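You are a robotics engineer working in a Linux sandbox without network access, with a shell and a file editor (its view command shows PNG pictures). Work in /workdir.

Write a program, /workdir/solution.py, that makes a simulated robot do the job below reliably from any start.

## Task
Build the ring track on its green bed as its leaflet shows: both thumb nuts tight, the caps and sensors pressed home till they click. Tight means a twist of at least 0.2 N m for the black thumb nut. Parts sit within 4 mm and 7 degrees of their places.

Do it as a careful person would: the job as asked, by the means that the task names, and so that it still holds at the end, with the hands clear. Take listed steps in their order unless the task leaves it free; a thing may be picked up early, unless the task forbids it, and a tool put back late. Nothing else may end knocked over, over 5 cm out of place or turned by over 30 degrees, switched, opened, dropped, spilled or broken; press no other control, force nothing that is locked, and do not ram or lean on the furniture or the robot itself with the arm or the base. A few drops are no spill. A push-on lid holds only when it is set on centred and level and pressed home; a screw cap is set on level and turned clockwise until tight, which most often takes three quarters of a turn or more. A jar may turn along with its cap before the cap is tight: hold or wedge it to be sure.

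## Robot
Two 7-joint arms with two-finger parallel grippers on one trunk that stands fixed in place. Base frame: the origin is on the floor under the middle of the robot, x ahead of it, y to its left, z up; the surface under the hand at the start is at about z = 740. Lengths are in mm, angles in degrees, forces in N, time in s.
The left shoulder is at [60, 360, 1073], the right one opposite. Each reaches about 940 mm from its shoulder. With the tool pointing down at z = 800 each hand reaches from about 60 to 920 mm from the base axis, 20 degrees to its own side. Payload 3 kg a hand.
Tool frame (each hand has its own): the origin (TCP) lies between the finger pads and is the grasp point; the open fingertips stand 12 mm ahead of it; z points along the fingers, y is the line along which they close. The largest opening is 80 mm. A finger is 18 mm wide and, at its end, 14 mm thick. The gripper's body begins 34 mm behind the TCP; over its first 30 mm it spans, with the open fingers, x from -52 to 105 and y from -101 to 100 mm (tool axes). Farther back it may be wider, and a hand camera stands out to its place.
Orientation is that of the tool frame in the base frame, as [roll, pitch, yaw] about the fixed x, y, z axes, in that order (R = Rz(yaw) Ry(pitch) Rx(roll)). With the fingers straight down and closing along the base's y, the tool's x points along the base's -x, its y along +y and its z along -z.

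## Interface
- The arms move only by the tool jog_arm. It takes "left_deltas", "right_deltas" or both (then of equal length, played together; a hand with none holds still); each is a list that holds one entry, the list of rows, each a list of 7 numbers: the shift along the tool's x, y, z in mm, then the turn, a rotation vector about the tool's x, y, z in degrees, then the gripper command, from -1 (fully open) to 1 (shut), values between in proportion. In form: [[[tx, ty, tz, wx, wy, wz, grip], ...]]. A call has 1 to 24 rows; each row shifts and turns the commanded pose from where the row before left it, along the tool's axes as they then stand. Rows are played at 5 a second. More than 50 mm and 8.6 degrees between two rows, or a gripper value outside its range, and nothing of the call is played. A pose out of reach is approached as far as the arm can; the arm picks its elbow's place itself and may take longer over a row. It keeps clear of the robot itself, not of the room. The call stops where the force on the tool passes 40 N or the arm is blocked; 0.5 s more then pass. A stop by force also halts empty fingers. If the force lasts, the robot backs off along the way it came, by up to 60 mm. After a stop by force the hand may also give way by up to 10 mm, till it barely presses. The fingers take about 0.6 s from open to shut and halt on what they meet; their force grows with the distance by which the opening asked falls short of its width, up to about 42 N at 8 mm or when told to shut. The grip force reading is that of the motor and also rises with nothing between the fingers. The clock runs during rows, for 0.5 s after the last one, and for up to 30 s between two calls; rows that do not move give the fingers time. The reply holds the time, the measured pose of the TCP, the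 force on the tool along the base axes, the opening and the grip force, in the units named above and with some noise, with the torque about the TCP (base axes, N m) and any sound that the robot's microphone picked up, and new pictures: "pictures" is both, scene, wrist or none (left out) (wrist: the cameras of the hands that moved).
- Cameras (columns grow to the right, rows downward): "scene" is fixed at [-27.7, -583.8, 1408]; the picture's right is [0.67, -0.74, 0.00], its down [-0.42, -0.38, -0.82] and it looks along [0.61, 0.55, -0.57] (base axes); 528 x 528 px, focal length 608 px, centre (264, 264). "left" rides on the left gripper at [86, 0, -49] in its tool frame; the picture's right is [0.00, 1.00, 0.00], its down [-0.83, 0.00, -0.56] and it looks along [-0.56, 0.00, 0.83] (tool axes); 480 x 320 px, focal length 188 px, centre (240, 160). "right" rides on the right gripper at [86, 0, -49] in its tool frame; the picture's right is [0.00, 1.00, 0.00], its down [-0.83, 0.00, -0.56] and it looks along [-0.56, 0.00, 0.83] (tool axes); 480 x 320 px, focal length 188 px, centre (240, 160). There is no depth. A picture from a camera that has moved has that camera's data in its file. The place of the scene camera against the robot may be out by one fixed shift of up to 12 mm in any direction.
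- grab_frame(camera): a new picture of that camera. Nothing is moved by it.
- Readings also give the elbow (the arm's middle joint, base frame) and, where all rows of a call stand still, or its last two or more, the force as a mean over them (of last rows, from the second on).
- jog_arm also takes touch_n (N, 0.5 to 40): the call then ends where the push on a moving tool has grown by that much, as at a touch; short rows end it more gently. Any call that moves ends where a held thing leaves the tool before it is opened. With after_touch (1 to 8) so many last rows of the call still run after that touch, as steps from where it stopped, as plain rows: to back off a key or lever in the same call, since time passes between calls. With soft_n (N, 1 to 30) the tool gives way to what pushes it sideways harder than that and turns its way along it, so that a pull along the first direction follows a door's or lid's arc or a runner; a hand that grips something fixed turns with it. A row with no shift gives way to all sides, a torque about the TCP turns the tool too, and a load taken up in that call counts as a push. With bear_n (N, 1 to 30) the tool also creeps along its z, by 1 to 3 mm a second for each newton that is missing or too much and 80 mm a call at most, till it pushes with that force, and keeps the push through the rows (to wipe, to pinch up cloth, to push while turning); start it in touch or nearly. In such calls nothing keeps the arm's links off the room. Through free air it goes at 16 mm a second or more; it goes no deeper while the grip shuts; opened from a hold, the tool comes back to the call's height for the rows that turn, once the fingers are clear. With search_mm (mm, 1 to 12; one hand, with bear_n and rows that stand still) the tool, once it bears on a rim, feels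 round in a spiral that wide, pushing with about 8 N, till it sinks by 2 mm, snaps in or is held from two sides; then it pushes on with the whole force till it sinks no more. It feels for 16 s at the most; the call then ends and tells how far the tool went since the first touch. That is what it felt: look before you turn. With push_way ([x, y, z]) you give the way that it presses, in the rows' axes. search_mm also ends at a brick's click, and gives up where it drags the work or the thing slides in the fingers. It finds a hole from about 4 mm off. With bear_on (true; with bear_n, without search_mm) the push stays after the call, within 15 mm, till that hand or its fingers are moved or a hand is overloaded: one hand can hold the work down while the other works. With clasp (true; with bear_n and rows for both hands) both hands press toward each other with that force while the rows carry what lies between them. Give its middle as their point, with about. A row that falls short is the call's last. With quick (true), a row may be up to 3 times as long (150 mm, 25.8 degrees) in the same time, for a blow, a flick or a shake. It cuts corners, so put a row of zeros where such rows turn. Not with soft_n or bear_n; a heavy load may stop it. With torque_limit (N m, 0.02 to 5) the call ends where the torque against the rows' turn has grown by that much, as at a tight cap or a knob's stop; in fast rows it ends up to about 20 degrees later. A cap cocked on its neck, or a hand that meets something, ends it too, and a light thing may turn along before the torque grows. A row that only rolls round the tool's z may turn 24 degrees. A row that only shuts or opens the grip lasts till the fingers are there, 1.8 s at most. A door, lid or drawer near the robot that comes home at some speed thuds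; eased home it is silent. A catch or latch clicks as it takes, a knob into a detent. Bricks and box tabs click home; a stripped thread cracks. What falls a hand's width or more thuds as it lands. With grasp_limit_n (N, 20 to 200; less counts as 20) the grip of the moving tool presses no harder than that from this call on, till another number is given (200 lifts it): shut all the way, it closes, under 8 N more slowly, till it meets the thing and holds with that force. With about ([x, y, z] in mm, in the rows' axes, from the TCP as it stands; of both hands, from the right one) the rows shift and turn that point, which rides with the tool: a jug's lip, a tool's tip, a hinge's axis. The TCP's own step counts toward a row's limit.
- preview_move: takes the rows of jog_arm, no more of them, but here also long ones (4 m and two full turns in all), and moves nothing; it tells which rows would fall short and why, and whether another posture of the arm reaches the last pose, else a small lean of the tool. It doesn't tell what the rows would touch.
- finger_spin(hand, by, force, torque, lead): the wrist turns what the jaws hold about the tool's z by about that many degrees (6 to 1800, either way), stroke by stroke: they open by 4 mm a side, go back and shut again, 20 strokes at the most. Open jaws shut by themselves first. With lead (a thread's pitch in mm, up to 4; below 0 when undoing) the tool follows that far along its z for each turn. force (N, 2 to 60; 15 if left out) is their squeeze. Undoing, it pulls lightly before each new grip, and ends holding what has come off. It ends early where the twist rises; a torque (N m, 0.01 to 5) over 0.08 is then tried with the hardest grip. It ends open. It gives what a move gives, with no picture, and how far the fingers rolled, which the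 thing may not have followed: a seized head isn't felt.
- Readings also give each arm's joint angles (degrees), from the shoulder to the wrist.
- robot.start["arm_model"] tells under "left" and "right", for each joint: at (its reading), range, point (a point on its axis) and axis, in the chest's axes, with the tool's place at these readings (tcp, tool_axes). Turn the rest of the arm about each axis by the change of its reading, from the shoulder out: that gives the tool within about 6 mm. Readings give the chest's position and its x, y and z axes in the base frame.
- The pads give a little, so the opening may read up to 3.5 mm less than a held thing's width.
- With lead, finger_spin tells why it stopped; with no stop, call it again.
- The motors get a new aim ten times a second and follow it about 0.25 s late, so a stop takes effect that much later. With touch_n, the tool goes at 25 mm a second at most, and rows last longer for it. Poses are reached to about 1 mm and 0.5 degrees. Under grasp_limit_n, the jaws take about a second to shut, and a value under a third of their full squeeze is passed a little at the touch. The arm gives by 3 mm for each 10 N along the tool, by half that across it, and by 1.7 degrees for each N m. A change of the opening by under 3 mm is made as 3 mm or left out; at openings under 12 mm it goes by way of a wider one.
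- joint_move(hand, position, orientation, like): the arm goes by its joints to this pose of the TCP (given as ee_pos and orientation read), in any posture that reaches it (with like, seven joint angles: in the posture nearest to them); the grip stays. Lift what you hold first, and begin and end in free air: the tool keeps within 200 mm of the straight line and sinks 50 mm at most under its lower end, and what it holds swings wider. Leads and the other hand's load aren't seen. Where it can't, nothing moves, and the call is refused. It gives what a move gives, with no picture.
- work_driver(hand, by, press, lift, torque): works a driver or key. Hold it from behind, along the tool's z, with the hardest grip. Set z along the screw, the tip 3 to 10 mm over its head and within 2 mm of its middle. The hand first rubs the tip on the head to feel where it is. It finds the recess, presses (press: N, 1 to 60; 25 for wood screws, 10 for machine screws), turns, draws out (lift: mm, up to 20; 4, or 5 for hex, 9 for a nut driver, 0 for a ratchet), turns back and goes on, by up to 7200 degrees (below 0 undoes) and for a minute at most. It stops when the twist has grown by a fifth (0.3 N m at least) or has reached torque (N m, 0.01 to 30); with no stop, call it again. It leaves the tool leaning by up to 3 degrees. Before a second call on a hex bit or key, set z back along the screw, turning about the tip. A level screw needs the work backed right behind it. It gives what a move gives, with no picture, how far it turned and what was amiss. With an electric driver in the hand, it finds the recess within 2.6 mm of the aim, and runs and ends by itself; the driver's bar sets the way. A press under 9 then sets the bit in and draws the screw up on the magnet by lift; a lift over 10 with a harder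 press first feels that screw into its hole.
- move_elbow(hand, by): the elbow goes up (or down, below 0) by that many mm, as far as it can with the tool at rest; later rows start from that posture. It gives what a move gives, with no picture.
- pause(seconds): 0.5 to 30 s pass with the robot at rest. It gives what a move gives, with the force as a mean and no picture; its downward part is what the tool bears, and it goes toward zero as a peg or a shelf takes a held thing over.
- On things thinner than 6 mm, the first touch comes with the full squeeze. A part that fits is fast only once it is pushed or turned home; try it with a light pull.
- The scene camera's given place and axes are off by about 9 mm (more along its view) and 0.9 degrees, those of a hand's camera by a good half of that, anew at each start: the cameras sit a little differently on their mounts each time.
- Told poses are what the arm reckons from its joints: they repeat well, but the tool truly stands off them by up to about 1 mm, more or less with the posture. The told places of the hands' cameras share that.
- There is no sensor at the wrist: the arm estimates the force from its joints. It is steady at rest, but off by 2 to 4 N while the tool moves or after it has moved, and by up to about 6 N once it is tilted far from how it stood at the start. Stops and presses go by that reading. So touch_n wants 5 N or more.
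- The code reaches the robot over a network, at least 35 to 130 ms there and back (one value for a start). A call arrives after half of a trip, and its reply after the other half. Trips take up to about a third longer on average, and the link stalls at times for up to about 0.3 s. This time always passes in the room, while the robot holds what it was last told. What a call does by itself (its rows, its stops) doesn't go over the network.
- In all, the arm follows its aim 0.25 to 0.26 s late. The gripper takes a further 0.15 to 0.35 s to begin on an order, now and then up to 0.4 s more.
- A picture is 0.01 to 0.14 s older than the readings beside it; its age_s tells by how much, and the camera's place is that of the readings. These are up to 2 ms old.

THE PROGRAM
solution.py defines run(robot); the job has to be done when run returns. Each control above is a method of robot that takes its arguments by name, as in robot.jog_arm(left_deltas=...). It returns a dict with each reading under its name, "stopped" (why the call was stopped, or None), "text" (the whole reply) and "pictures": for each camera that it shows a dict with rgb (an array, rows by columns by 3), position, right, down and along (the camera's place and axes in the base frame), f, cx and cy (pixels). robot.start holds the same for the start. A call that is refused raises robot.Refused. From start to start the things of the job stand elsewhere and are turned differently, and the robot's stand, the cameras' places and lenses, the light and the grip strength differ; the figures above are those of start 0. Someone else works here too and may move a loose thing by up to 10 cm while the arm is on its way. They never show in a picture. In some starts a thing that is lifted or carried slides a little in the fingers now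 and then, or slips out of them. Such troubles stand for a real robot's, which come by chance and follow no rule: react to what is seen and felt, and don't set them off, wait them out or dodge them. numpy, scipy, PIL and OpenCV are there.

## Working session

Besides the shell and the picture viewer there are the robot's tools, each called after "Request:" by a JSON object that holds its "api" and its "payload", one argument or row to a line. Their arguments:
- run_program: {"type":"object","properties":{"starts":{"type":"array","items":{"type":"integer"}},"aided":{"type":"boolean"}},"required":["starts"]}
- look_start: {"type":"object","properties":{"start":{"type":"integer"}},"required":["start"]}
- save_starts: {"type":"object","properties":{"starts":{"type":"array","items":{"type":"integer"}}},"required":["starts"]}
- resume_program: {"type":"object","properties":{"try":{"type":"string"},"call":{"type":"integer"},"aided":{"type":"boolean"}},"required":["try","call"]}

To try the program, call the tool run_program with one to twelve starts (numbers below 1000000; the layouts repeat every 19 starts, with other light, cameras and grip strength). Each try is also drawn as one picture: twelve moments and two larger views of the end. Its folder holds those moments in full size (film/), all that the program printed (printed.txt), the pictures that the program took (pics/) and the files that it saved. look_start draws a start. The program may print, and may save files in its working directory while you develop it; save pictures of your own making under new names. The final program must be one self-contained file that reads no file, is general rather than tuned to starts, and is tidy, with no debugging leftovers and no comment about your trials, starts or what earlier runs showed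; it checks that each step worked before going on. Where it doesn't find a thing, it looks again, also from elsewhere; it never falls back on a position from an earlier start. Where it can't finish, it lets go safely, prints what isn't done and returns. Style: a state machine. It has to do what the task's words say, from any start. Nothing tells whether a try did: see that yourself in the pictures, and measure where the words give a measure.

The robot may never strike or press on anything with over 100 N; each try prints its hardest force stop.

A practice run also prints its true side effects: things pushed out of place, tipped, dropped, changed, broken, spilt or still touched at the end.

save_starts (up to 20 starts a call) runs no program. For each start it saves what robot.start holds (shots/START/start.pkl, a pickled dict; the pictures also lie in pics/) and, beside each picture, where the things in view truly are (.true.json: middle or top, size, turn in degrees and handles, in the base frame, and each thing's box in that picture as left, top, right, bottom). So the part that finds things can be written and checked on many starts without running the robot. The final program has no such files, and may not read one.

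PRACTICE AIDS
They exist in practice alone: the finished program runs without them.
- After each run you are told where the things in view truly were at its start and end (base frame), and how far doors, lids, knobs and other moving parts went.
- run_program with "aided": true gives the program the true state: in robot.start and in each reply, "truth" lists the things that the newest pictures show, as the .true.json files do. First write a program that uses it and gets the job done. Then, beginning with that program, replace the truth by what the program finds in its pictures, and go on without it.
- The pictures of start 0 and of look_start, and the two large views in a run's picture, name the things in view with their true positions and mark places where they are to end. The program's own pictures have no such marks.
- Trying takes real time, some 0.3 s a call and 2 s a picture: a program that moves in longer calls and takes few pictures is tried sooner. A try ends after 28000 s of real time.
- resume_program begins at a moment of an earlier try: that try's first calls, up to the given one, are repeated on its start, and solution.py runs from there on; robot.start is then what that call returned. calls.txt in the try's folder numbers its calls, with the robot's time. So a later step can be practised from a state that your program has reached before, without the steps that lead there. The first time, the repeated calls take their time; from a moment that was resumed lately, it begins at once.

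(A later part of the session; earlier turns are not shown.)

```bash
cd /workdir && cat src/a_geometry.py src/b_models.py
```

```text
import collections
import copy
import enum
import functools
import itertools
import math
import re
from dataclasses import dataclass

import cv2
import numpy as np
from scipy import ndimage
from scipy.spatial.transform import Rotation

# ----------------------------------------------------------------------------------------------
# Poses (4 x 4 matrices, mm and degrees)
# ----------------------------------------------------------------------------------------------

UP = np.array([0.0, 0.0, 1.0])
inv = np.linalg.inv
norm = np.linalg.norm


def shift(x=0.0, y=0.0, z=0.0):
    pose = np.eye(4)
    pose[:3, 3] = x, y, z
    return pose


def turn(x=0.0, y=0.0, z=0.0):
    """The turn by a rotation vector."""
    pose = np.eye(4)
    pose[:3, :3] = cv2.Rodrigues(np.radians([x, y, z]))[0]
    return pose


def nudge(six):
    return shift(*six[:3]) @ turn(*six[3:])


def carry(pose, points):
    return np.asarray(points, float) @ pose[:3, :3].T + pose[:3, 3]


def turn_of(pose):
    return Rotation.from_matrix(pose[:3, :3]).as_rotvec(degrees=True)


def heading(vector):
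    return math.degrees(math.atan2(vector[1], vector[0]))


def wrap(angle, period=360.0):
    return (angle + period / 2) % period - period / 2


def angle_between(a, b):
    return math.degrees(math.atan2(norm(np.cross(a, b)), np.dot(a, b)))


def unit(vectors):
    return vectors / np.maximum(norm(vectors, axis=-1, keepdims=True), 1e-9)


def gap(a, b):
    """Distance and angle between two poses."""
    return norm(a[:3, 3] - b[:3, 3]), norm(turn_of(inv(a) @ b))


# ----------------------------------------------------------------------------------------------
# Shapes
# ----------------------------------------------------------------------------------------------

class Solid:
    """A convex body between two rings of points. A mark is a flat one: a hole in a face."""

    def __init__(self, low, high, paint, mark=False):
        self.low, self.high, self.paint, self.mark = low, high, paint, mark
        self.corners = np.vstack([low, high])
        self.middle = self.corners.mean(0)
        cap = np.cross(low[len(low) // 3] - low[0], low[-(len(low) // 3)] - low[0])
        sides = np.cross(np.roll(low, -1, 0) - low, high - low)
        self.normals = unit(np.vstack([sides, -cap, cap]))
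        self.offsets = (self.normals * np.vstack([low, low[0], high[0]])).sum(1)

    def moved(self, pose):
        return Solid(carry(pose, self.low), carry(pose, self.high), self.paint, self.mark)

    def edges(self):
        """Each edge as its two ends and the normals of its two faces."""
        count = len(self.low)
        for i in range(count):
            after = (i + 1) % count
            if self.mark:
                yield self.high[i], self.high[after], self.normals[-1], self.normals[-1] * 0.5
                continue
            yield self.high[i], self.high[after], self.normals[i], self.normals[-1]
            yield self.low[i], self.low[after], self.normals[i], self.normals[-2]
            yield self.low[i], self.high[i], self.normals[i], self.normals[(i - 1) % count]

    def points(self):
        """Points strewn along its edges."""
        return np.vstack([np.linspace(a, b, min(math.ceil(norm(b - a) / 4), 60), endpoint=False)
                          for a, b, _, _ in self.edges()])

    def distance(self, points):
        """A lower bound of the points' distance; below zero inside."""
        return (points @ self.normals.T - self.offsets).max(1)

    def hides(self, eye, points, margin):
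        """Whether this body, grown by margin, lies between the eye and each point."""
        outside = self.normals @ eye - self.offsets - margin
        rate = (points - eye) @ self.normals.T
        rate[np.abs(rate) < 1e-9] = 1e-9
        crossing = -outside / rate
        enter = np.where(rate < 0, crossing, 0).max(1)
        leave = np.where(rate > 0, crossing, 1).min(1)
        return enter < leave


def prism(outline, bottom, top, paint, taper=1.0, mark=False):
    outline = np.array(outline, float)
    middle = outline.mean(0)
    upper = middle + (outline - middle) * taper
    level = np.ones(len(outline))
    return Solid(np.c_[outline, bottom * level], np.c_[upper, top * level], paint, mark)


def rectangle(x0, x1, y0, y1, radius=0.0):
    corners = [(x1 - radius, y1 - radius), (x0 + radius, y1 - radius),
               (x0 + radius, y0 + radius), (x1 - radius, y0 + radius)]
    if not radius:
        return corners
    return [(x + radius * math.cos(a), y + radius * math.sin(a))
            for k, (x, y) in enumerate(corners)
            for a in np.radians(90 * k + np.arange(0, 91, 30))]


def circle(diameter, x=0.0, y=0.0):
    angles = np.radians(np.arange(0, 360, 15))
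    return np.c_[x + diameter / 2 * np.cos(angles), y + diameter / 2 * np.sin(angles)]


def box(x0, x1, y0, y1, bottom, top, paint=None, radius=0.0):
    return prism(rectangle(x0, x1, y0, y1, radius), bottom, top, paint)


def block(length, width, bottom, top, paint=None, radius=0.0):
    return box(-length / 2, length / 2, -width / 2, width / 2, bottom, top, paint, radius)


def rod(diameter, bottom, top, paint=None, x=0.0, y=0.0, taper=1.0):
    return prism(circle(diameter, x, y), bottom, top, paint, taper)


def hole(outline, height):
    return prism(outline, height - 0.01, height, "hole", mark=True)


class Shape:
    """Solids that move together, with points strewn along their edges."""

    SPACING = 2.0

    def __init__(self, solids, creases=True):
        self.solids = list(solids)
        self.bodies = [solid for solid in self.solids if not solid.mark]
        self.corners = np.vstack([solid.corners for solid in self.bodies])
        self.middle = (self.corners.min(0) + self.corners.max(0)) / 2
        self.radius = norm(self.corners - self.middle, axis=1).max()
        rows = []
        for index, solid in enumerate(self.solids):
            for a, b, one, other in solid.edges():
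                count = math.ceil(norm(b - a) / self.SPACING)
                step = (b - a) / count
                rows += [np.r_[a + (k + 0.5) * step, step, one, other, index] for k in range(count)]
        table = np.array(rows)
        self.points, self.steps, self.one, self.other = np.split(table[:, :12], 4, axis=1)
        self.owner = table[:, 12].astype(int)
        self.sharp = creases & ((self.one * self.other).sum(1) < 0.75)

    def seen_from(self, eye):
        """Indices of the edge points that show from the eye."""
        sight = eye - self.points
        one, other = (self.one * sight).sum(1) > 0, (self.other * sight).sum(1) > 0
        shown = np.flatnonzero((one ^ other) | (one & other & self.sharp))
        for solid in self.bodies:
            shown = shown[~solid.hides(eye, self.points[shown], -0.1)]
        return shown


# ----------------------------------------------------------------------------------------------
# The kit, as its leaflet shows it. The bed's frame lies on the table under its middle: x along
# the bed to the right, y toward the leaflet.
# ----------------------------------------------------------------------------------------------

TABLE_Z = 740.0
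SLANT = 12.0
SLANT_UP = turn(y=SLANT)[:3, 2]


def socket(x, base, length):
    """A slanted socket for a leaf spring that stands on a face (or hangs from it: length < 0)."""
    mouth = carry(shift(x, 0, base) @ turn(y=SLANT), block(14, 40.6, length - 1, length).high)
    foot = mouth - np.outer((mouth[:, 2] - base) / SLANT_UP[2], SLANT_UP)
    return Solid(foot, mouth, "dark") if length > 0 else Solid(mouth, foot, "dark")


BED = Shape([block(222.8, 62.8, 0, 18, "green", 4), block(14, 14, 18, 74.7, "dark"),
             rod(8, 18, 46, "steel", -94), rod(8, 18, 46, "steel", 94),
             socket(-60.8, 18, 28.8), socket(45.2, 18, 28.8)]
            + [box(x - 10, x + 10, y - 8.3, y + 8.3, 0, 3.3, "green")
               for x in (-70, 70) for y in (-39.7, 39.7)])
BED_OUTLINE = Shape([solid for solid in BED.solids if solid.paint == "green"], creases=False)
RACK = Shape([block(45, 186, 0, 22, "wood", 2), hole(circle(12, 0, 29), 22),
              hole(circle(12, 0, 72), 22)])
RACK_SLOTS = [shift(0, -71, 6), shift(0, -23, 6)]
COIL = Shape([block(37.6, 37.6, 0, 3, "dark", 2), block(34, 34, 3, 37, "copper", 4),
              block(37.6, 37.6, 37, 40, "dark", 2), hole(rectangle(-7.5, 7.5, -7.5, 7.5), 40)])
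SPRING_END = Solid(block(3, 30, 0, 65).high, block(1.4, 27, 0, 68).high, "yellow")
SPRING = Shape([block(3, 30, 3, 65, "yellow"), SPRING_END, SPRING_END.moved(shift(z=68) @ turn(x=180))])
WEIGHT = Shape([rod(29.2, 0, 18, "brass"), hole(circle(9), 18),
                hole(circle(9), 0).moved(turn(x=180))])
CAP = Shape([rod(17.6, 0, 9, "dark"), rod(17.6, 9, 12.6, "dark", taper=0.84),
             hole(circle(8), 0).moved(turn(x=180))])
CARRIER = Shape([block(139.4, 41.4, 18.3, 27.3, "red"), socket(-53, 18.3, -17.3),
                 socket(53, 18.3, -17.3), box(-17.6, 3.6, -12.5, 12.5, 4.5, 18.3, "dark"),
                 rod(8, 27.3, 54.5, "steel", -36, 10), rod(8, 27.3, 54.5, "steel", 36, 10)])


def through(outline, height):
    """The two mouths of a hole through a plate."""
    mirrored = (np.array(outline) * [1, -1])[::-1]
    return [hole(outline, height), hole(mirrored, 0).moved(turn(x=180))]


CHUTE = Shape([block(220, 44, 0, 9.6, "grey"), rod(6, 9.6, 20, "steel", 97.5, -12),
               rod(6, 9.6, 20, "steel", 97.5, 12)]
              + through(circle(8.2, -38, 10), 9.6) + through(circle(8.2, 34, 10), 9.6))
RAIL = Shape([block(184.4, 40, 0, 9, "blue", 3)]
             + through(circle(8.2, -28.5, 10), 9) + through(circle(8.2, 43.5, 10), 9)
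             + through(circle(11.6, -78.5, -8), 9) + through(circle(11.6, 78.5, -8), 9)
             + through(rectangle(-59.5, 59.5, -12.7, -9), 9))
NUT = Shape([rod(15, 0, 8, "dark"), rod(25.4, 8, 17.5, "dark")] + through(circle(8), 17.5))
STOP = Shape([block(22, 42, 0, 13.8, "white", 2)]
             + through(circle(6, 0, -12), 13.8) + through(circle(6, 0, 12), 13.8))
SENSOR = Shape([rod(11.8, 0, 8, "steel"), rod(15.6, 8, 28, "orange"), rod(7.4, 28, 33, "dark")])
ROLLER = Shape([rod(23.5, 0, 14, "dark"), hole(circle(10), 14)])
LEAFLET = Shape([Solid(box(-210, 210, 0, 190, 0, 1).low, box(-210, 210, 132, 140, 0, 265).high, None)])

# The bench that the bed is bolted to: its free top, and the pillar, the back board and the
# neighbouring workplace that stand round it.
BENCH_LOW, BENCH_HIGH = (-356, -213), (490, 300)
SURROUNDS = Shape([box(-600, -375, -20, 500, -50, 700), box(-400, 800, 362, 450, 0, 700),
                   box(520, 800, 125, 400, 0, 280), box(570, 800, -225, 125, 0, 70)])


@dataclass(eq=False)
class Kind:
    """A kind of part.

    twins are the moves that leave it as it is, and ways_up the turns with which it can lie, the
    usual one first. A pinch is a place for the TCP, closing along y, with its width and cost."""
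    name: str
    shape: Shape
    paint: str
    twins: list
    ways_up: list
    pinches: list = ()

    @property
    def long(self):
        return self.shape.radius > 60

    def lying(self, spot, way_up):
        """Its pose when it lies that way up, with its middle over the spot."""
        corners = carry(way_up, self.shape.corners)
        x, y, _ = carry(way_up, self.shape.middle)
        return spot @ shift(-x, -y, -corners[:, 2].min()) @ way_up


@dataclass(eq=False)
class Thing:
    kind: Kind
    pose: np.ndarray

    @property
    def middle(self):
        return carry(self.pose, self.kind.shape.middle)

    @property
    def corners(self):
        return carry(self.pose, self.kind.shape.corners)


def bodies_of(things):
    return [(solid, thing.pose) for thing in things for solid in thing.kind.shape.bodies]


def spins(step, height=None):
    """Turns about z; with a height, also those of a part that high when it is turned over."""
    twins = [turn(z=angle) for angle in range(0, 360, step)]
    return twins + ([shift(z=height) @ turn(x=180) @ twin for twin in twins] if height else [])


def pinches_along(end, height, width):
    return [(shift(x, 0, height), width, 6 * (x / 100) ** 2 + abs(x) / 50)
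            for x in np.linspace(-end, end, 11)]


def fixture(name, shape, paint=None):
    return Kind(name, shape, paint, [UPRIGHT], [UPRIGHT])


UPRIGHT, OVER, ON_SIDE, ON_EDGE = turn(), turn(x=180), turn(y=90), turn(x=90)
KINDS = {kind.name: kind for kind in [
    Kind("coil", COIL, "copper", spins(90, 40), [UPRIGHT, ON_SIDE], [(shift(z=37), 38, 0)]),
    Kind("spring", SPRING, "yellow", spins(180, 68), [ON_SIDE],
         [(shift(z=59) @ turn(z=90), 3, 0), (shift(z=58), 30, 6)]),
    Kind("weight", WEIGHT, "brass", spins(15, 18), [UPRIGHT, ON_SIDE], [(shift(z=19), 29, 0)]),
    Kind("cap", CAP, "dark", spins(15), [UPRIGHT, OVER, ON_SIDE], [(shift(z=13.5), 17.5, 0)]),
    Kind("carrier", CARRIER, "red", [UPRIGHT], [UPRIGHT, ON_EDGE, turn(x=-90)],
         pinches_along(58, 27, 42)),
    Kind("chute", CHUTE, "grey", [UPRIGHT], [UPRIGHT, OVER], pinches_along(98, 13.5, 44)),
    Kind("rail", RAIL, "blue", [UPRIGHT], [UPRIGHT, OVER], pinches_along(80, 13.5, 40)),
    Kind("nut", NUT, "dark", spins(15), [UPRIGHT, OVER, ON_SIDE], [(shift(z=15), 25.5, 0)]),
    Kind("stop", STOP, "white", spins(180, 13.8), [UPRIGHT, ON_SIDE],
         [(shift(z=13.5), 42, 0), (shift(z=13.5) @ turn(z=90), 22, 0.5)]),
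    Kind("sensor", SENSOR, "orange", spins(15), [ON_SIDE, UPRIGHT],
         [(shift(z=24), 15.6, 1), (shift(z=18), 15.6, 0), (shift(z=16.5) @ turn(x=90), 33, 2)]),
    Kind("roller", ROLLER, "dark", spins(15), [UPRIGHT]),
    fixture("bed", BED, "green"), fixture("rack", RACK, "wood"), fixture("leaflet", LEAFLET),
    fixture("surrounds", SURROUNDS)]}
```

```bash
cd /workdir && cat src/c_vision.py src/d_finder.py
```

```text
# ----------------------------------------------------------------------------------------------
# Pictures
# ----------------------------------------------------------------------------------------------

# Each paint's brightness, red and blue against the table's (logarithms), as one or two ranges.
PAINTS = {
    "blue": [((-1.6, 0.3), (-0.7, -0.1), (0.33, 1.1))],
    "brass": [((-1.4, 0.6), (0.08, 0.36), (-1.7, -0.48))],
    "copper": [((-1.6, -0.3), (0.26, 0.85), (-1.1, -0.15))],
    "dark": [((-3.2, -0.5), (-0.15, 0.1), (0.025, 0.26)), ((-3.4, -1.0), (-0.15, 0.3), (-0.2, 0.26))],
    "green": [((-1.6, 0.0), (-0.9, -0.2), (-0.25, 0.15))],
    "grey": [((-0.6, 0.8), (-0.11, -0.01), (0.052, 0.19))],
    "hole": [((-3.8, -0.6), (-1.5, 2.0), (-2.0, 2.0))],
    "orange": [((-1.2, 0.4), (0.27, 0.8), (-0.95, -0.16))],
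    "red": [((-1.6, 0.1), (0.65, 1.8), (-0.38, 0.15))],
    "steel": [((-0.8, 0.8), (-0.12, 0.1), (0.025, 0.19))],
    "table": [((-0.9, 0.35), (-0.035, 0.035), (-0.05, 0.04))],
    "tape": [((-0.5, 0.3), (0.0, 0.16), (-0.75, -0.02))],
    "white": [((-0.5, 0.8), (-0.08, 0.01), (0.03, 0.14))],
    "wood": [((-1.2, 0.2), (0.08, 0.28), (-0.46, -0.12))],
    "yellow": [((-1.1, 0.5), (0.03, 0.24), (-1.2, -0.38))],
}
ALIKE = {"brass": ["yellow"], "yellow": ["brass"], "copper": ["orange"], "orange": ["copper"],
         "white": ["grey", "steel"], "grey": ["white", "steel"], "steel": ["grey", "white"]}


def finger_solids(width):
    tip = box(-9.5, 9.5, 0, 14, -10, 12)
    shank = Solid(box(-11, 11, 8, 28, -42, 0).low, box(-10, 10, 3, 15, -42, -5).high, None)
    return [solid.moved(turn(z=side) @ shift(y=width / 2))
            for side in (0, 180) for solid in (tip, shank)]


def tones(rgb):
    logs = np.log(rgb + 6.0)
    return np.stack([np.log(rgb.mean(-1) + 6.0), logs[..., 0] - logs[..., 1],
                     logs[..., 2] - logs[..., 1]], -1)


def blur(image, sigma):
    return cv2.GaussianBlur(np.asarray(image, np.float32), (0, 0), sigma)


def read(image, pixels, interpolation=cv2.INTER_LINEAR):
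    """The image's values at a two-dimensional array of pixels."""
    pixels = pixels.astype(np.float32)
    return cv2.remap(image, pixels[..., 0], pixels[..., 1], interpolation,
                     borderMode=cv2.BORDER_REPLICATE)


@dataclass
class Camera:
    """A hand camera: its pose on the tool, and the tone that the table has in it."""
    mount: np.ndarray
    table_tone: np.ndarray = None


class View:
    """A hand camera's picture with the pose that it was taken from."""

    def __init__(self, picture, camera, tool, width):
        self.rgb, self.camera, self.tool, self.width = picture["rgb"], camera, tool, width
        self.focal = picture["f"]
        self.centre = np.array([picture["cx"], picture["cy"]]) - 0.5
        self.size = np.array(self.rgb.shape[1::-1])
        self.soft = blur(self.rgb, 0.6)
        self._tones, self._open, self._paints = None, None, {}

    @property
    def pose(self):
        return self.tool @ self.camera.mount

    def pixels(self, points):
        """Where points that are given in the camera's frame show."""
        return points[..., :2] / np.maximum(points[..., 2:], 1.0) * self.focal + self.centre

    def project(self, points):
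        return self.pixels(carry(inv(self.pose), points))

    def ground(self, pixels, height):
        """Where the rays through these pixels meet a level."""
        flat = (np.asarray(pixels, float) - self.centre) / self.focal
        pose = self.pose
        rays = flat @ pose[:3, :2].T + pose[:3, 2]
        return pose[:3, 3] + rays * (height - pose[2, 3]) / np.minimum(rays[..., 2:], -1e-3)

    def outline(self, solid, pose):
        """The outline in the picture of a solid with that pose in the camera's frame."""
        corners = carry(pose, solid.corners)
        ahead, behind = corners[corners[:, 2] > 8], corners[corners[:, 2] <= 8]
        if len(ahead) and len(behind):
            a, b = ahead[:, None], behind[None]
            cuts = a + (b - a) * (a[..., 2:] - 8) / (a[..., 2:] - b[..., 2:])
            ahead = np.vstack([ahead, cuts.reshape(-1, 3)])
        if not len(ahead):
            return np.full((3, 2), -10.0)
        return cv2.convexHull(self.pixels(ahead).astype(np.float32))[:, 0]

    def cover(self, bodies, grow=0):
        """The mask of what these (solid, pose) pairs cover."""
        mask = np.zeros(self.rgb.shape[:2], np.uint8)
        to_camera = inv(self.pose)
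        for solid, pose in bodies:
            outline = self.outline(solid, to_camera @ pose)
            cv2.fillConvexPoly(mask, np.round(outline * 16).astype(np.int32), 1, shift=4)
        return cv2.dilate(mask, np.ones((2 * grow + 1,) * 2, np.uint8)) > 0

    @property
    def open(self):
        """The mask of what the hand itself doesn't hide."""
        if self._open is None:
            own = finger_solids(self.width) + [box(-22, 22, -101, 101, -100, -36)]
            self._open = ~self.cover([(solid, self.tool) for solid in own], 3)
            self._open[[0, -1]] = self._open[:, [0, -1]] = False
        return self._open

    @property
    def tones(self):
        """Each pixel's tone against that of the table around it."""
        if self._tones is None:
            tone = tones(self.soft) - self.camera.table_tone
            small = cv2.resize(tone, None, fx=0.25, fy=0.25, interpolation=cv2.INTER_AREA)
            around = np.zeros_like(small)
            for spread, sigma in (((0.5, 0.04, 0.04), 16), ((0.25, 0.025, 0.025), 7)):
                weight = np.exp(-0.5 * (((small - around) / spread) ** 2).sum(-1))
                weight *= self.open[2::4, 2::4]
                around = ((blur(small * weight[..., None], sigma) + 0.01 * around)
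                          / (blur(weight, sigma)[..., None] + 0.01))
            self._tones = (tone - cv2.resize(around, tuple(self.size))).astype(np.float32)
        return self._tones

    def paint(self, name):
        """How much each pixel looks like that paint, from 0 to 1."""
        if name not in self._paints:
            margins = [(np.minimum(self.tones - low, high - self.tones) / (high - low)).min(-1)
                       for low, high in np.array(PAINTS[name], np.float32).transpose(0, 2, 1)]
            self._paints[name] = np.clip(0.5 + 5 * np.max(margins, 0), 0, 1)
        return self._paints[name]

    def edge_points(self, shape, pose, screens=()):
        """The shape's visible edge points: indices, pixels, normals and weights.

        The pose is in the camera's frame; screens are (solid, pose) pairs that may hide it."""
        shown = shape.seen_from(inv(pose)[:3, 3])
        pixels = self.pixels(carry(pose, shape.points[shown]))
        shown = shown[((pixels > 4) & (pixels < self.size - 5)).all(1)]
        shown = shown[carry(pose, shape.points[shown])[:, 2] > 15]
        for solid, place in [(s, self.tool) for s in finger_solids(self.width)] + list(screens):
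            to_solid = inv(place) @ self.pose
            points = carry(to_solid @ pose, shape.points[shown])
            shown = shown[~solid.hides(to_solid[:3, 3], points, 1.0 if place is self.tool else -0.5)]
        pixels = self.pixels(carry(pose, shape.points[shown]))
        along = self.pixels(carry(pose, shape.points[shown] + shape.steps[shown])) - pixels
        weights = np.minimum(norm(along, axis=1) / 3, 1)
        return shown, pixels, unit(along)[:, ::-1] * [-1, 1], weights

    def find_edges(self, pixels, normals, reach):
        """How far along each normal the likeliest edge lies, and how distinct it is."""
        if not len(pixels):
            return np.zeros(0), np.zeros(0)
        steps = np.arange(-reach - 1, reach + 1.01, 0.5)
        line = pixels[:, None] + steps[:, None] * normals[:, None]
        along = (normals[:, ::-1] * [1.2, -1.2])[:, None]
        profile = sum(read(self.soft, line + k * along, cv2.INTER_CUBIC) for k in (-1, 0, 1)) / 3
        slope = norm(profile[:, 2:] - profile[:, :-2], axis=2)
        steps, before, here, after = steps[2:-2], slope[:, :-2], slope[:, 1:-1], slope[:, 2:]
        score = np.minimum(here, 25) * np.exp(-(steps / reach) ** 2)
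        score *= (here >= before) & (here > after)
        best = np.arange(len(pixels)), score.argmax(1)
        before, here, after = before[best], here[best], after[best]
        strength = np.clip((here - 2.5) / 8, 0, 1) * (score[best] > 0)
        peak = 0.25 * (before - after) / np.minimum(before - 2 * here + after, -1e-6)
        return np.where(strength > 0, steps[best[1]] + peak, 0), strength


def fit_edges(shots, place, spread, reaches=(4, 3, 2, 2, 1.5), screens=(), start=None):
    """Lay shapes on the edges in pictures.

    shots are (view, shape) pairs; place(x) gives each shape's pose in its camera's frame; spread
    tells how far from zero each x may be expected. Returns x and the share of edges found."""
    spread = np.array(spread, float)
    x = np.zeros(len(spread)) if start is None else start
    for reach in reaches:
        matches, weights, total = [], [], 1e-6
        for (view, shape), pose in zip(shots, place(x)):
            shown, pixels, normals, weight = view.edge_points(shape, pose, screens)
            offsets, strength = view.find_edges(pixels, normals, reach)
            matches.append((view, shape.points[shown], pixels + offsets[:, None] * normals, normals))
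            weights.append(weight * strength)
            total += weight.sum()
        weights = np.concatenate(weights)

        def misses(values):
            return np.concatenate([((view.pixels(carry(pose, points)) - found) * normals).sum(1)
                                   for (view, points, found, normals), pose
                                   in zip(matches, place(values))])

        miss = misses(x)
        slopes = np.array([(misses(x + d) - miss) / 1e-3 for d in np.eye(len(x)) * 1e-3]).T
        step = np.zeros(len(x))
        for scale in (reach / 2, reach / 3, reach / 4, reach / 4):
            weight = weights / (1 + ((miss + slopes @ step) / scale) ** 2) ** 2
            step = -np.linalg.solve(slopes.T @ (slopes * weight[:, None]) + np.diag(spread ** -2),
                                    slopes.T @ (weight * miss) + x / spread ** 2)
        x = x + step
    return x, (weights * (np.abs(miss + slopes @ step) < 0.8)).sum() / total


class Grid:
    """A level map of the table, on which what several pictures show is laid together."""

    def __init__(self, frame, low, high, cell):
        self.frame, self.low, self.cell = frame, np.array(low, float), cell
        self.x, self.y = np.meshgrid(*(np.arange(a, b, cell) for a, b in zip(low, high)))

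    def points(self, height):
        return carry(self.frame, np.stack([self.x, self.y, np.full(self.x.shape, height)], -1))

    def place(self, column, row, yaw=0.0):
        return self.frame @ shift(*(self.low + self.cell * np.array([column, row]))) @ turn(z=yaw)

    def gather(self, views, images, height, masks=None):
        """The images' mean on the level at that height, near and steep views counting most."""
        points = self.points(height)
        total, weights = np.zeros(self.x.shape), np.zeros(self.x.shape)
        for view, image, mask in zip(views, images, masks or [view.open for view in views]):
            pixels = view.project(points)
            sight = view.pose[:3, 3] - points
            weight = read(mask.astype(np.float32), pixels)
            weight = weight * (200 * sight[..., 2] / (sight ** 2).sum(-1)) ** 2
            total += weight * read(image, pixels)
            weights += weight
        return (total / (weights + 0.01)).astype(np.float32)

    def bare(self, views, paints=("table",)):
        """The mask of where any of the pictures shows the table itself."""
        points = self.points(0)
        return np.max([read(view.paint(paint) * view.open, view.project(points))
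                       for view in views for paint in paints], 0) > 0.6

    def best_rectangle(self, shares, length, width, yaws):
        """The pose of the rectangle that stands out most on a map, and by how much."""
        half = math.ceil((math.hypot(length, width) / 2 + 12) / self.cell)
        cells = np.stack(np.meshgrid(*[np.arange(-half, half + 1) * self.cell] * 2), -1)
        best = (-1.0, None)
        for yaw in yaws:
            beyond = (np.abs(cells @ turn(z=yaw)[:2, :2]) - [length / 2, width / 2]).max(-1)
            inside, rim = beyond < 0, (beyond > 2) & (beyond < 12)
            kernel = (inside / inside.sum() - rim / rim.sum()).astype(np.float32)
            scores = cv2.filter2D(shares, -1, kernel, borderType=cv2.BORDER_CONSTANT)
            _, score, _, (column, row) = cv2.minMaxLoc(scores)
            best = max(best, (score, self.place(column, row, yaw)), key=lambda pair: pair[0])
        return best


def learn_table_tone(views, frame, low, high):
    """Take the table's tone in a camera from what its pictures show of that patch."""
    points = Grid(frame, low, high, 6).points(0)
    seen = []
    for view in views:
        pixels = view.project(points)
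        seen.append(read(tones(view.soft), pixels)[read(view.open.astype(np.float32), pixels) > 0.9])
    views[0].camera.table_tone = np.median(np.vstack(seen), 0)


def find_bed(views):
    """The bed's rough pose, or None."""
    grid = Grid(shift(z=TABLE_Z), (250, -500), (1050, 500), 4)
    green = grid.gather(views, [view.paint("green") for view in views], 15)
    score, pose = grid.best_rectangle(green, 226, 68, range(-130, -49, 4))
    return pose if score > 0.3 else None


def calibrate(views, bed):
    """Find how the camera sits on the tool from its pictures of the bare bed.

    Returns the camera's mount, the bed's pose and the share of edges found."""
    mount = views[0].camera.mount
    spread = np.array([5, 5, 5, 0.5, 0.5, 0.5, 15, 15, 1, 4.0])

    def bed_at(x):
        return bed @ shift(*x[6:9]) @ turn(z=x[9])

    def place(x):
        return [inv(view.tool @ mount @ nudge(x[:6])) @ bed_at(x) for view in views]

    outlines = []
    for view in views:
        outline = copy.copy(view)
        outline.soft = np.dstack([blur(view.paint("green") * 120, 1.5)] * 3)
        outlines.append((outline, BED_OUTLINE))
    x, _ = fit_edges(outlines, place, spread, (24, 20, 16, 12, 9, 6))
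    x, share = fit_edges([(view, BED) for view in views], place, spread,
                         (5, 4, 3, 3, 2, 2, 1.5), start=x)
    return mount @ nudge(x[:6]), bed_at(x), share


ON_LEVEL = (4, 4, 0.3, 0.2, 0.2, 12)
IN_SLOT = (2, 3, 0.4, 4, 1, 2)
IN_PLACE = (0.6, 0.6, 0.1, 0.05, 0.05, 0.2)


class Finder:
    """Finds parts in a few pictures. known are the things that may hide them or look like them."""

    def __init__(self, views, known):
        self.views, self.known = views, known
        self._evidence, self._hidden = {}, {}

    def evidence(self, view, paint):
        """Each pixel's word for (1) or against (-1) that paint; 0 where it can't tell."""
        if view not in self._hidden:
            self._hidden[view] = view.cover(bodies_of(self.known), 1)
        if (view, paint) not in self._evidence:
            alike = [pair for pair in bodies_of(self.known) if pair[0].paint in ALIKE.get(paint, ())
                     or pair[0].paint in (paint, None)]
            word = view.paint(paint) - (1 - view.paint(paint)) * (0.4 + 0.6 * view.paint("table"))
            word[~view.open | view.cover(alike, 1) | (self._hidden[view] & (word < 0))] = 0
            self._evidence[view, paint] = word
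        return self._evidence[view, paint]

    def match(self, view, kind, pose, reach):
        """The word for a part at each shift of up to reach pixels, the most that it could be
        without a shift, and the part's area."""
        to_camera, eye = inv(view.pose) @ pose, carry(inv(pose), view.pose[:3, 3])
        solids = [s for s in kind.shape.solids if not s.mark or s.normals[-1] @ eye > s.offsets[-1]]
        solids.sort(key=lambda s: (s.mark, round(carry(pose, s.middle)[2]), -norm(s.middle - eye)))
        outlines = [view.outline(solid, to_camera) for solid in solids]
        low = np.clip(np.vstack(outlines).min(0) - 6, 0, view.size - 2).astype(int)
        high = np.clip(np.vstack(outlines).max(0) + 7, low + 1, view.size).astype(int)
        paints = sorted({solid.paint for solid in solids})
        labels = np.zeros((high - low)[::-1], np.uint8)
        for solid, outline in zip(solids, outlines):
            cv2.fillConvexPoly(labels, np.round((outline - low) * 16).astype(np.int32),
                               paints.index(solid.paint) + 1, shift=4)
        rim = (cv2.dilate(labels, np.ones((7, 7), np.uint8)) > 0) & (labels == 0)
        total, most = 0, 0
        for index, paint in enumerate(paints):
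            window = np.pad(self.evidence(view, paint), reach)[low[1]:high[1] + 2 * reach,
                                                               low[0]:high[0] + 2 * reach]
            mask = labels == index + 1
            total = total + cv2.matchTemplate(window, mask.astype(np.float32), cv2.TM_CCORR)
            most += np.count_nonzero(window[reach:, reach:][:mask.shape[0], :mask.shape[1]][mask])
            if paint == kind.paint:
                total -= cv2.matchTemplate(np.maximum(window, 0), rim.astype(np.float32), cv2.TM_CCORR)
        return total, most, np.count_nonzero(labels)

    def best_views(self, kind, pose, count):
        """The nearest and steepest views of those that show most of a part."""
        worth = []
        for view in self.views:
            _, most, area = self.match(view, kind, pose, 0)
            pixels = view.project(carry(pose, kind.shape.corners))
            framed = ((pixels > 0) & (pixels < view.size)).all(1).mean()
            sight = view.pose[:3, 3] - pose[:3, 3]
            worth.append((framed + 0.1) * (most / (area + 1) * sight[2] / (sight @ sight)) ** 2)
        order = np.argsort(worth)[::-1][:count]
        return [self.views[i] for i in order if worth[i] >= 0.1 * max(worth)]

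    def likeness(self, views, kind, pose):
        total, most, area = np.sum([(t.item(), m, a) for t, m, a in
                                    (self.match(view, kind, pose, 0) for view in views)], 0)
        return total / (0.7 * most + 0.3 * area + 20)

    def misses(self, thing):
        """Whether the pictures give a good look at a thing's place, and don't show it there."""
        views = [view for view in self.views if norm(view.pose[:3, 3] - thing.middle) < 300]
        sums = np.array([(t.item(), m, a) for t, m, a in
                         (self.match(view, thing.kind, thing.pose, 0) for view in views)
                         if m > max(0.8 * a, 100)]).reshape(-1, 3).sum(0)
        return sums[0] < -0.6 * sums[1]

    def slide(self, view, kind, pose, millimetres):
        """Shift a part on its level to where the picture shows it best."""
        middle = carry(pose, kind.shape.middle)
        reach = math.ceil(millimetres * view.focal / norm(middle - view.pose[:3, 3]))
        _, best, _, where = cv2.minMaxLoc(self.match(view, kind, pose, reach)[0])
        moved = view.ground(view.project(middle) + where - reach, middle[2])
        return best, shift(*(moved - middle)) @ pose

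    def refine(self, views, kind, pose, spread=ON_LEVEL, reaches=(4, 3, 2, 1.5)):
        """Lay a part on its edges; spread is along the base's axes. Returns how sure, and where."""
        middle = shift(*carry(pose, kind.shape.middle))
        near = [thing for thing in self.known if thing.kind.paint
                and norm(thing.middle - middle[:3, 3]) < thing.kind.shape.radius + 100]

        def at(x):
            return middle @ nudge(x) @ inv(middle) @ pose

        x, share = fit_edges([(view, kind.shape) for view in views],
                             lambda x: [inv(view.pose) @ at(x) for view in views],
                             spread, reaches, bodies_of(near))
        return (share + self.likeness(views, kind, at(x))) / 2, at(x)

    def follow(self, kind, pose, spread=ON_LEVEL, millimetres=8):
        """Find a part again near that pose. Returns how sure, and where."""
        views = self.best_views(kind, pose, 3)
        _, slid = self.slide(views[0], kind, pose, millimetres)
        return max((self.refine(views, kind, start, spread) for start in (pose, slid)),
                   key=lambda pair: pair[0])

    def in_hand(self, kind, held):
        """A held part's pose on the tool, where it may have slid or swung. Returns how sure, too."""
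        view = self.views[0]

        def refined(start):
            x, share = fit_edges([(view, kind.shape)],
                                 lambda x: [inv(view.camera.mount) @ nudge(x) @ start],
                                 (1.5, 0.5, 1, 0.5, 2, 0.5), (4, 3, 2, 1.5))
            pose = nudge(x) @ start
            return (2 * share + self.likeness([view], kind, view.tool @ pose)) / 3, pose

        def looks(pose):
            return self.likeness([view], kind, view.tool @ pose)

        starts = [nudge((x, 0, z, 0, swing, 0)) @ held for x in (-4, 0, 4) for z in (-4, 0, 3, 6, 10)
                  for swing in (-24, -15, -7, 0, 7, 15, 24)]
        sure, pose = refined(held)
        other = max(map(refined, sorted(starts, key=looks)[-5:]), key=lambda pair: pair[0])
        return other if other[0] > sure + 0.08 else (sure, pose)

    def spots(self, kind, grid):
        """Places on the grid's level where the pictures show that kind's paint."""
        lying = kind.lying(np.eye(4), kind.ways_up[0])
        corners = carry(lying, np.vstack([solid.corners for solid in kind.shape.solids
                                          if solid.paint == kind.paint]))
        words = [self.evidence(view, kind.paint) for view in self.views]
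        shares = grid.gather(self.views, [np.maximum(word, 0) for word in words],
                             0.7 * corners[:, 2].max(), [word != 0 for word in words])
        if kind.long:
            score, spot = grid.best_rectangle(shares, *np.ptp(corners, axis=0)[:2], range(0, 180, 3))
            return [spot] if score > 0.2 else []
        blobs = blur(shares, 5 / grid.cell) - 0.7 * blur(shares, 25 / grid.cell)
        peaks = (blobs > 0.15) & (blobs == ndimage.maximum_filter(blobs, int(30 / grid.cell)))
        cells = sorted(np.argwhere(peaks), key=lambda cell: -blobs[tuple(cell)])
        return [grid.place(column, row) for row, column in cells[:12]]

    def settle(self, kind, spot, ways_up):
        """The likeliest pose of such a part near the spot, after how sure that is."""
        best = (-1.0, None)
        for way_up in ways_up:
            level = [twin for twin in kind.twins if (way_up @ twin @ inv(way_up))[2, 2] > 0.99]
            yaws = (0, 180) if kind.long else range(0, 360 // len(level), 15)
            poses = [kind.lying(spot @ turn(z=yaw), way_up) for yaw in yaws]
            views = self.best_views(kind, poses[0], 3)
            tries = [self.slide(views[0], kind, pose, min(0.7 * kind.shape.radius, 24)) for pose in poses]
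            tries.sort(key=lambda pair: -pair[0])
            for _, pose in tries[:2]:
                if self.likeness(views, kind, pose) > 0.1:
                    best = max(best, self.refine(views, kind, pose), key=lambda pair: pair[0])
        return best

    def find(self, kinds, grid, tumbled=False):
        """The parts of these kinds that lie on the grid, the surest first."""
        guesses = [(*self.settle(kind, spot, kind.ways_up if tumbled else kind.ways_up[:1]), kind)
                   for kind in kinds for spot in self.spots(kind, grid)]
        found = []
        for sure, pose, kind in sorted(guesses, key=lambda guess: -guess[0]):
            if sure > 0.45 and not any(overlap(Thing(kind, pose), other) for other in found + self.known):
                found.append(Thing(kind, pose))
        return found


def overlap(a, b):
    """Whether two things can't both be where they are."""
    core = carry(a.pose, 0.7 * a.kind.shape.points[::5] + 0.3 * a.kind.shape.middle)
    core = carry(inv(b.pose), np.vstack([core, a.middle]))
    return any(solid.distance(core).min() < 0 for solid in b.kind.shape.bodies)


def find_leaflet(views, bed):
    """The leaflet's pose, from the foot of the patch of table that it hides."""
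    grid = Grid(bed, (-350, 40), (350, 300), 2)
    hidden = 1.0 - grid.bare(views)
    x, y = np.meshgrid(np.arange(-230, 231, 2.0), np.arange(-60, 61, 2.0))
    best = (0.0, None)
    for yaw in range(-8, 9):
        along, back, _ = carry(turn(z=-yaw), np.stack([x, y, 0 * x], -1)).T
        inside = (np.abs(along) < 210) & (back > 0) & (back < 20)
        rim = (np.abs(along) < 226) & (back > -16) & (back < 20) & ~inside
        kernel = (inside / inside.sum() - rim / rim.sum()).T
        _, score, _, cell = cv2.minMaxLoc(cv2.filter2D(hidden, -1, kernel))
        best = max(best, (score, grid.place(*cell, yaw)), key=lambda pair: pair[0])
    return best[1] if best[0] > 0.3 else None
```

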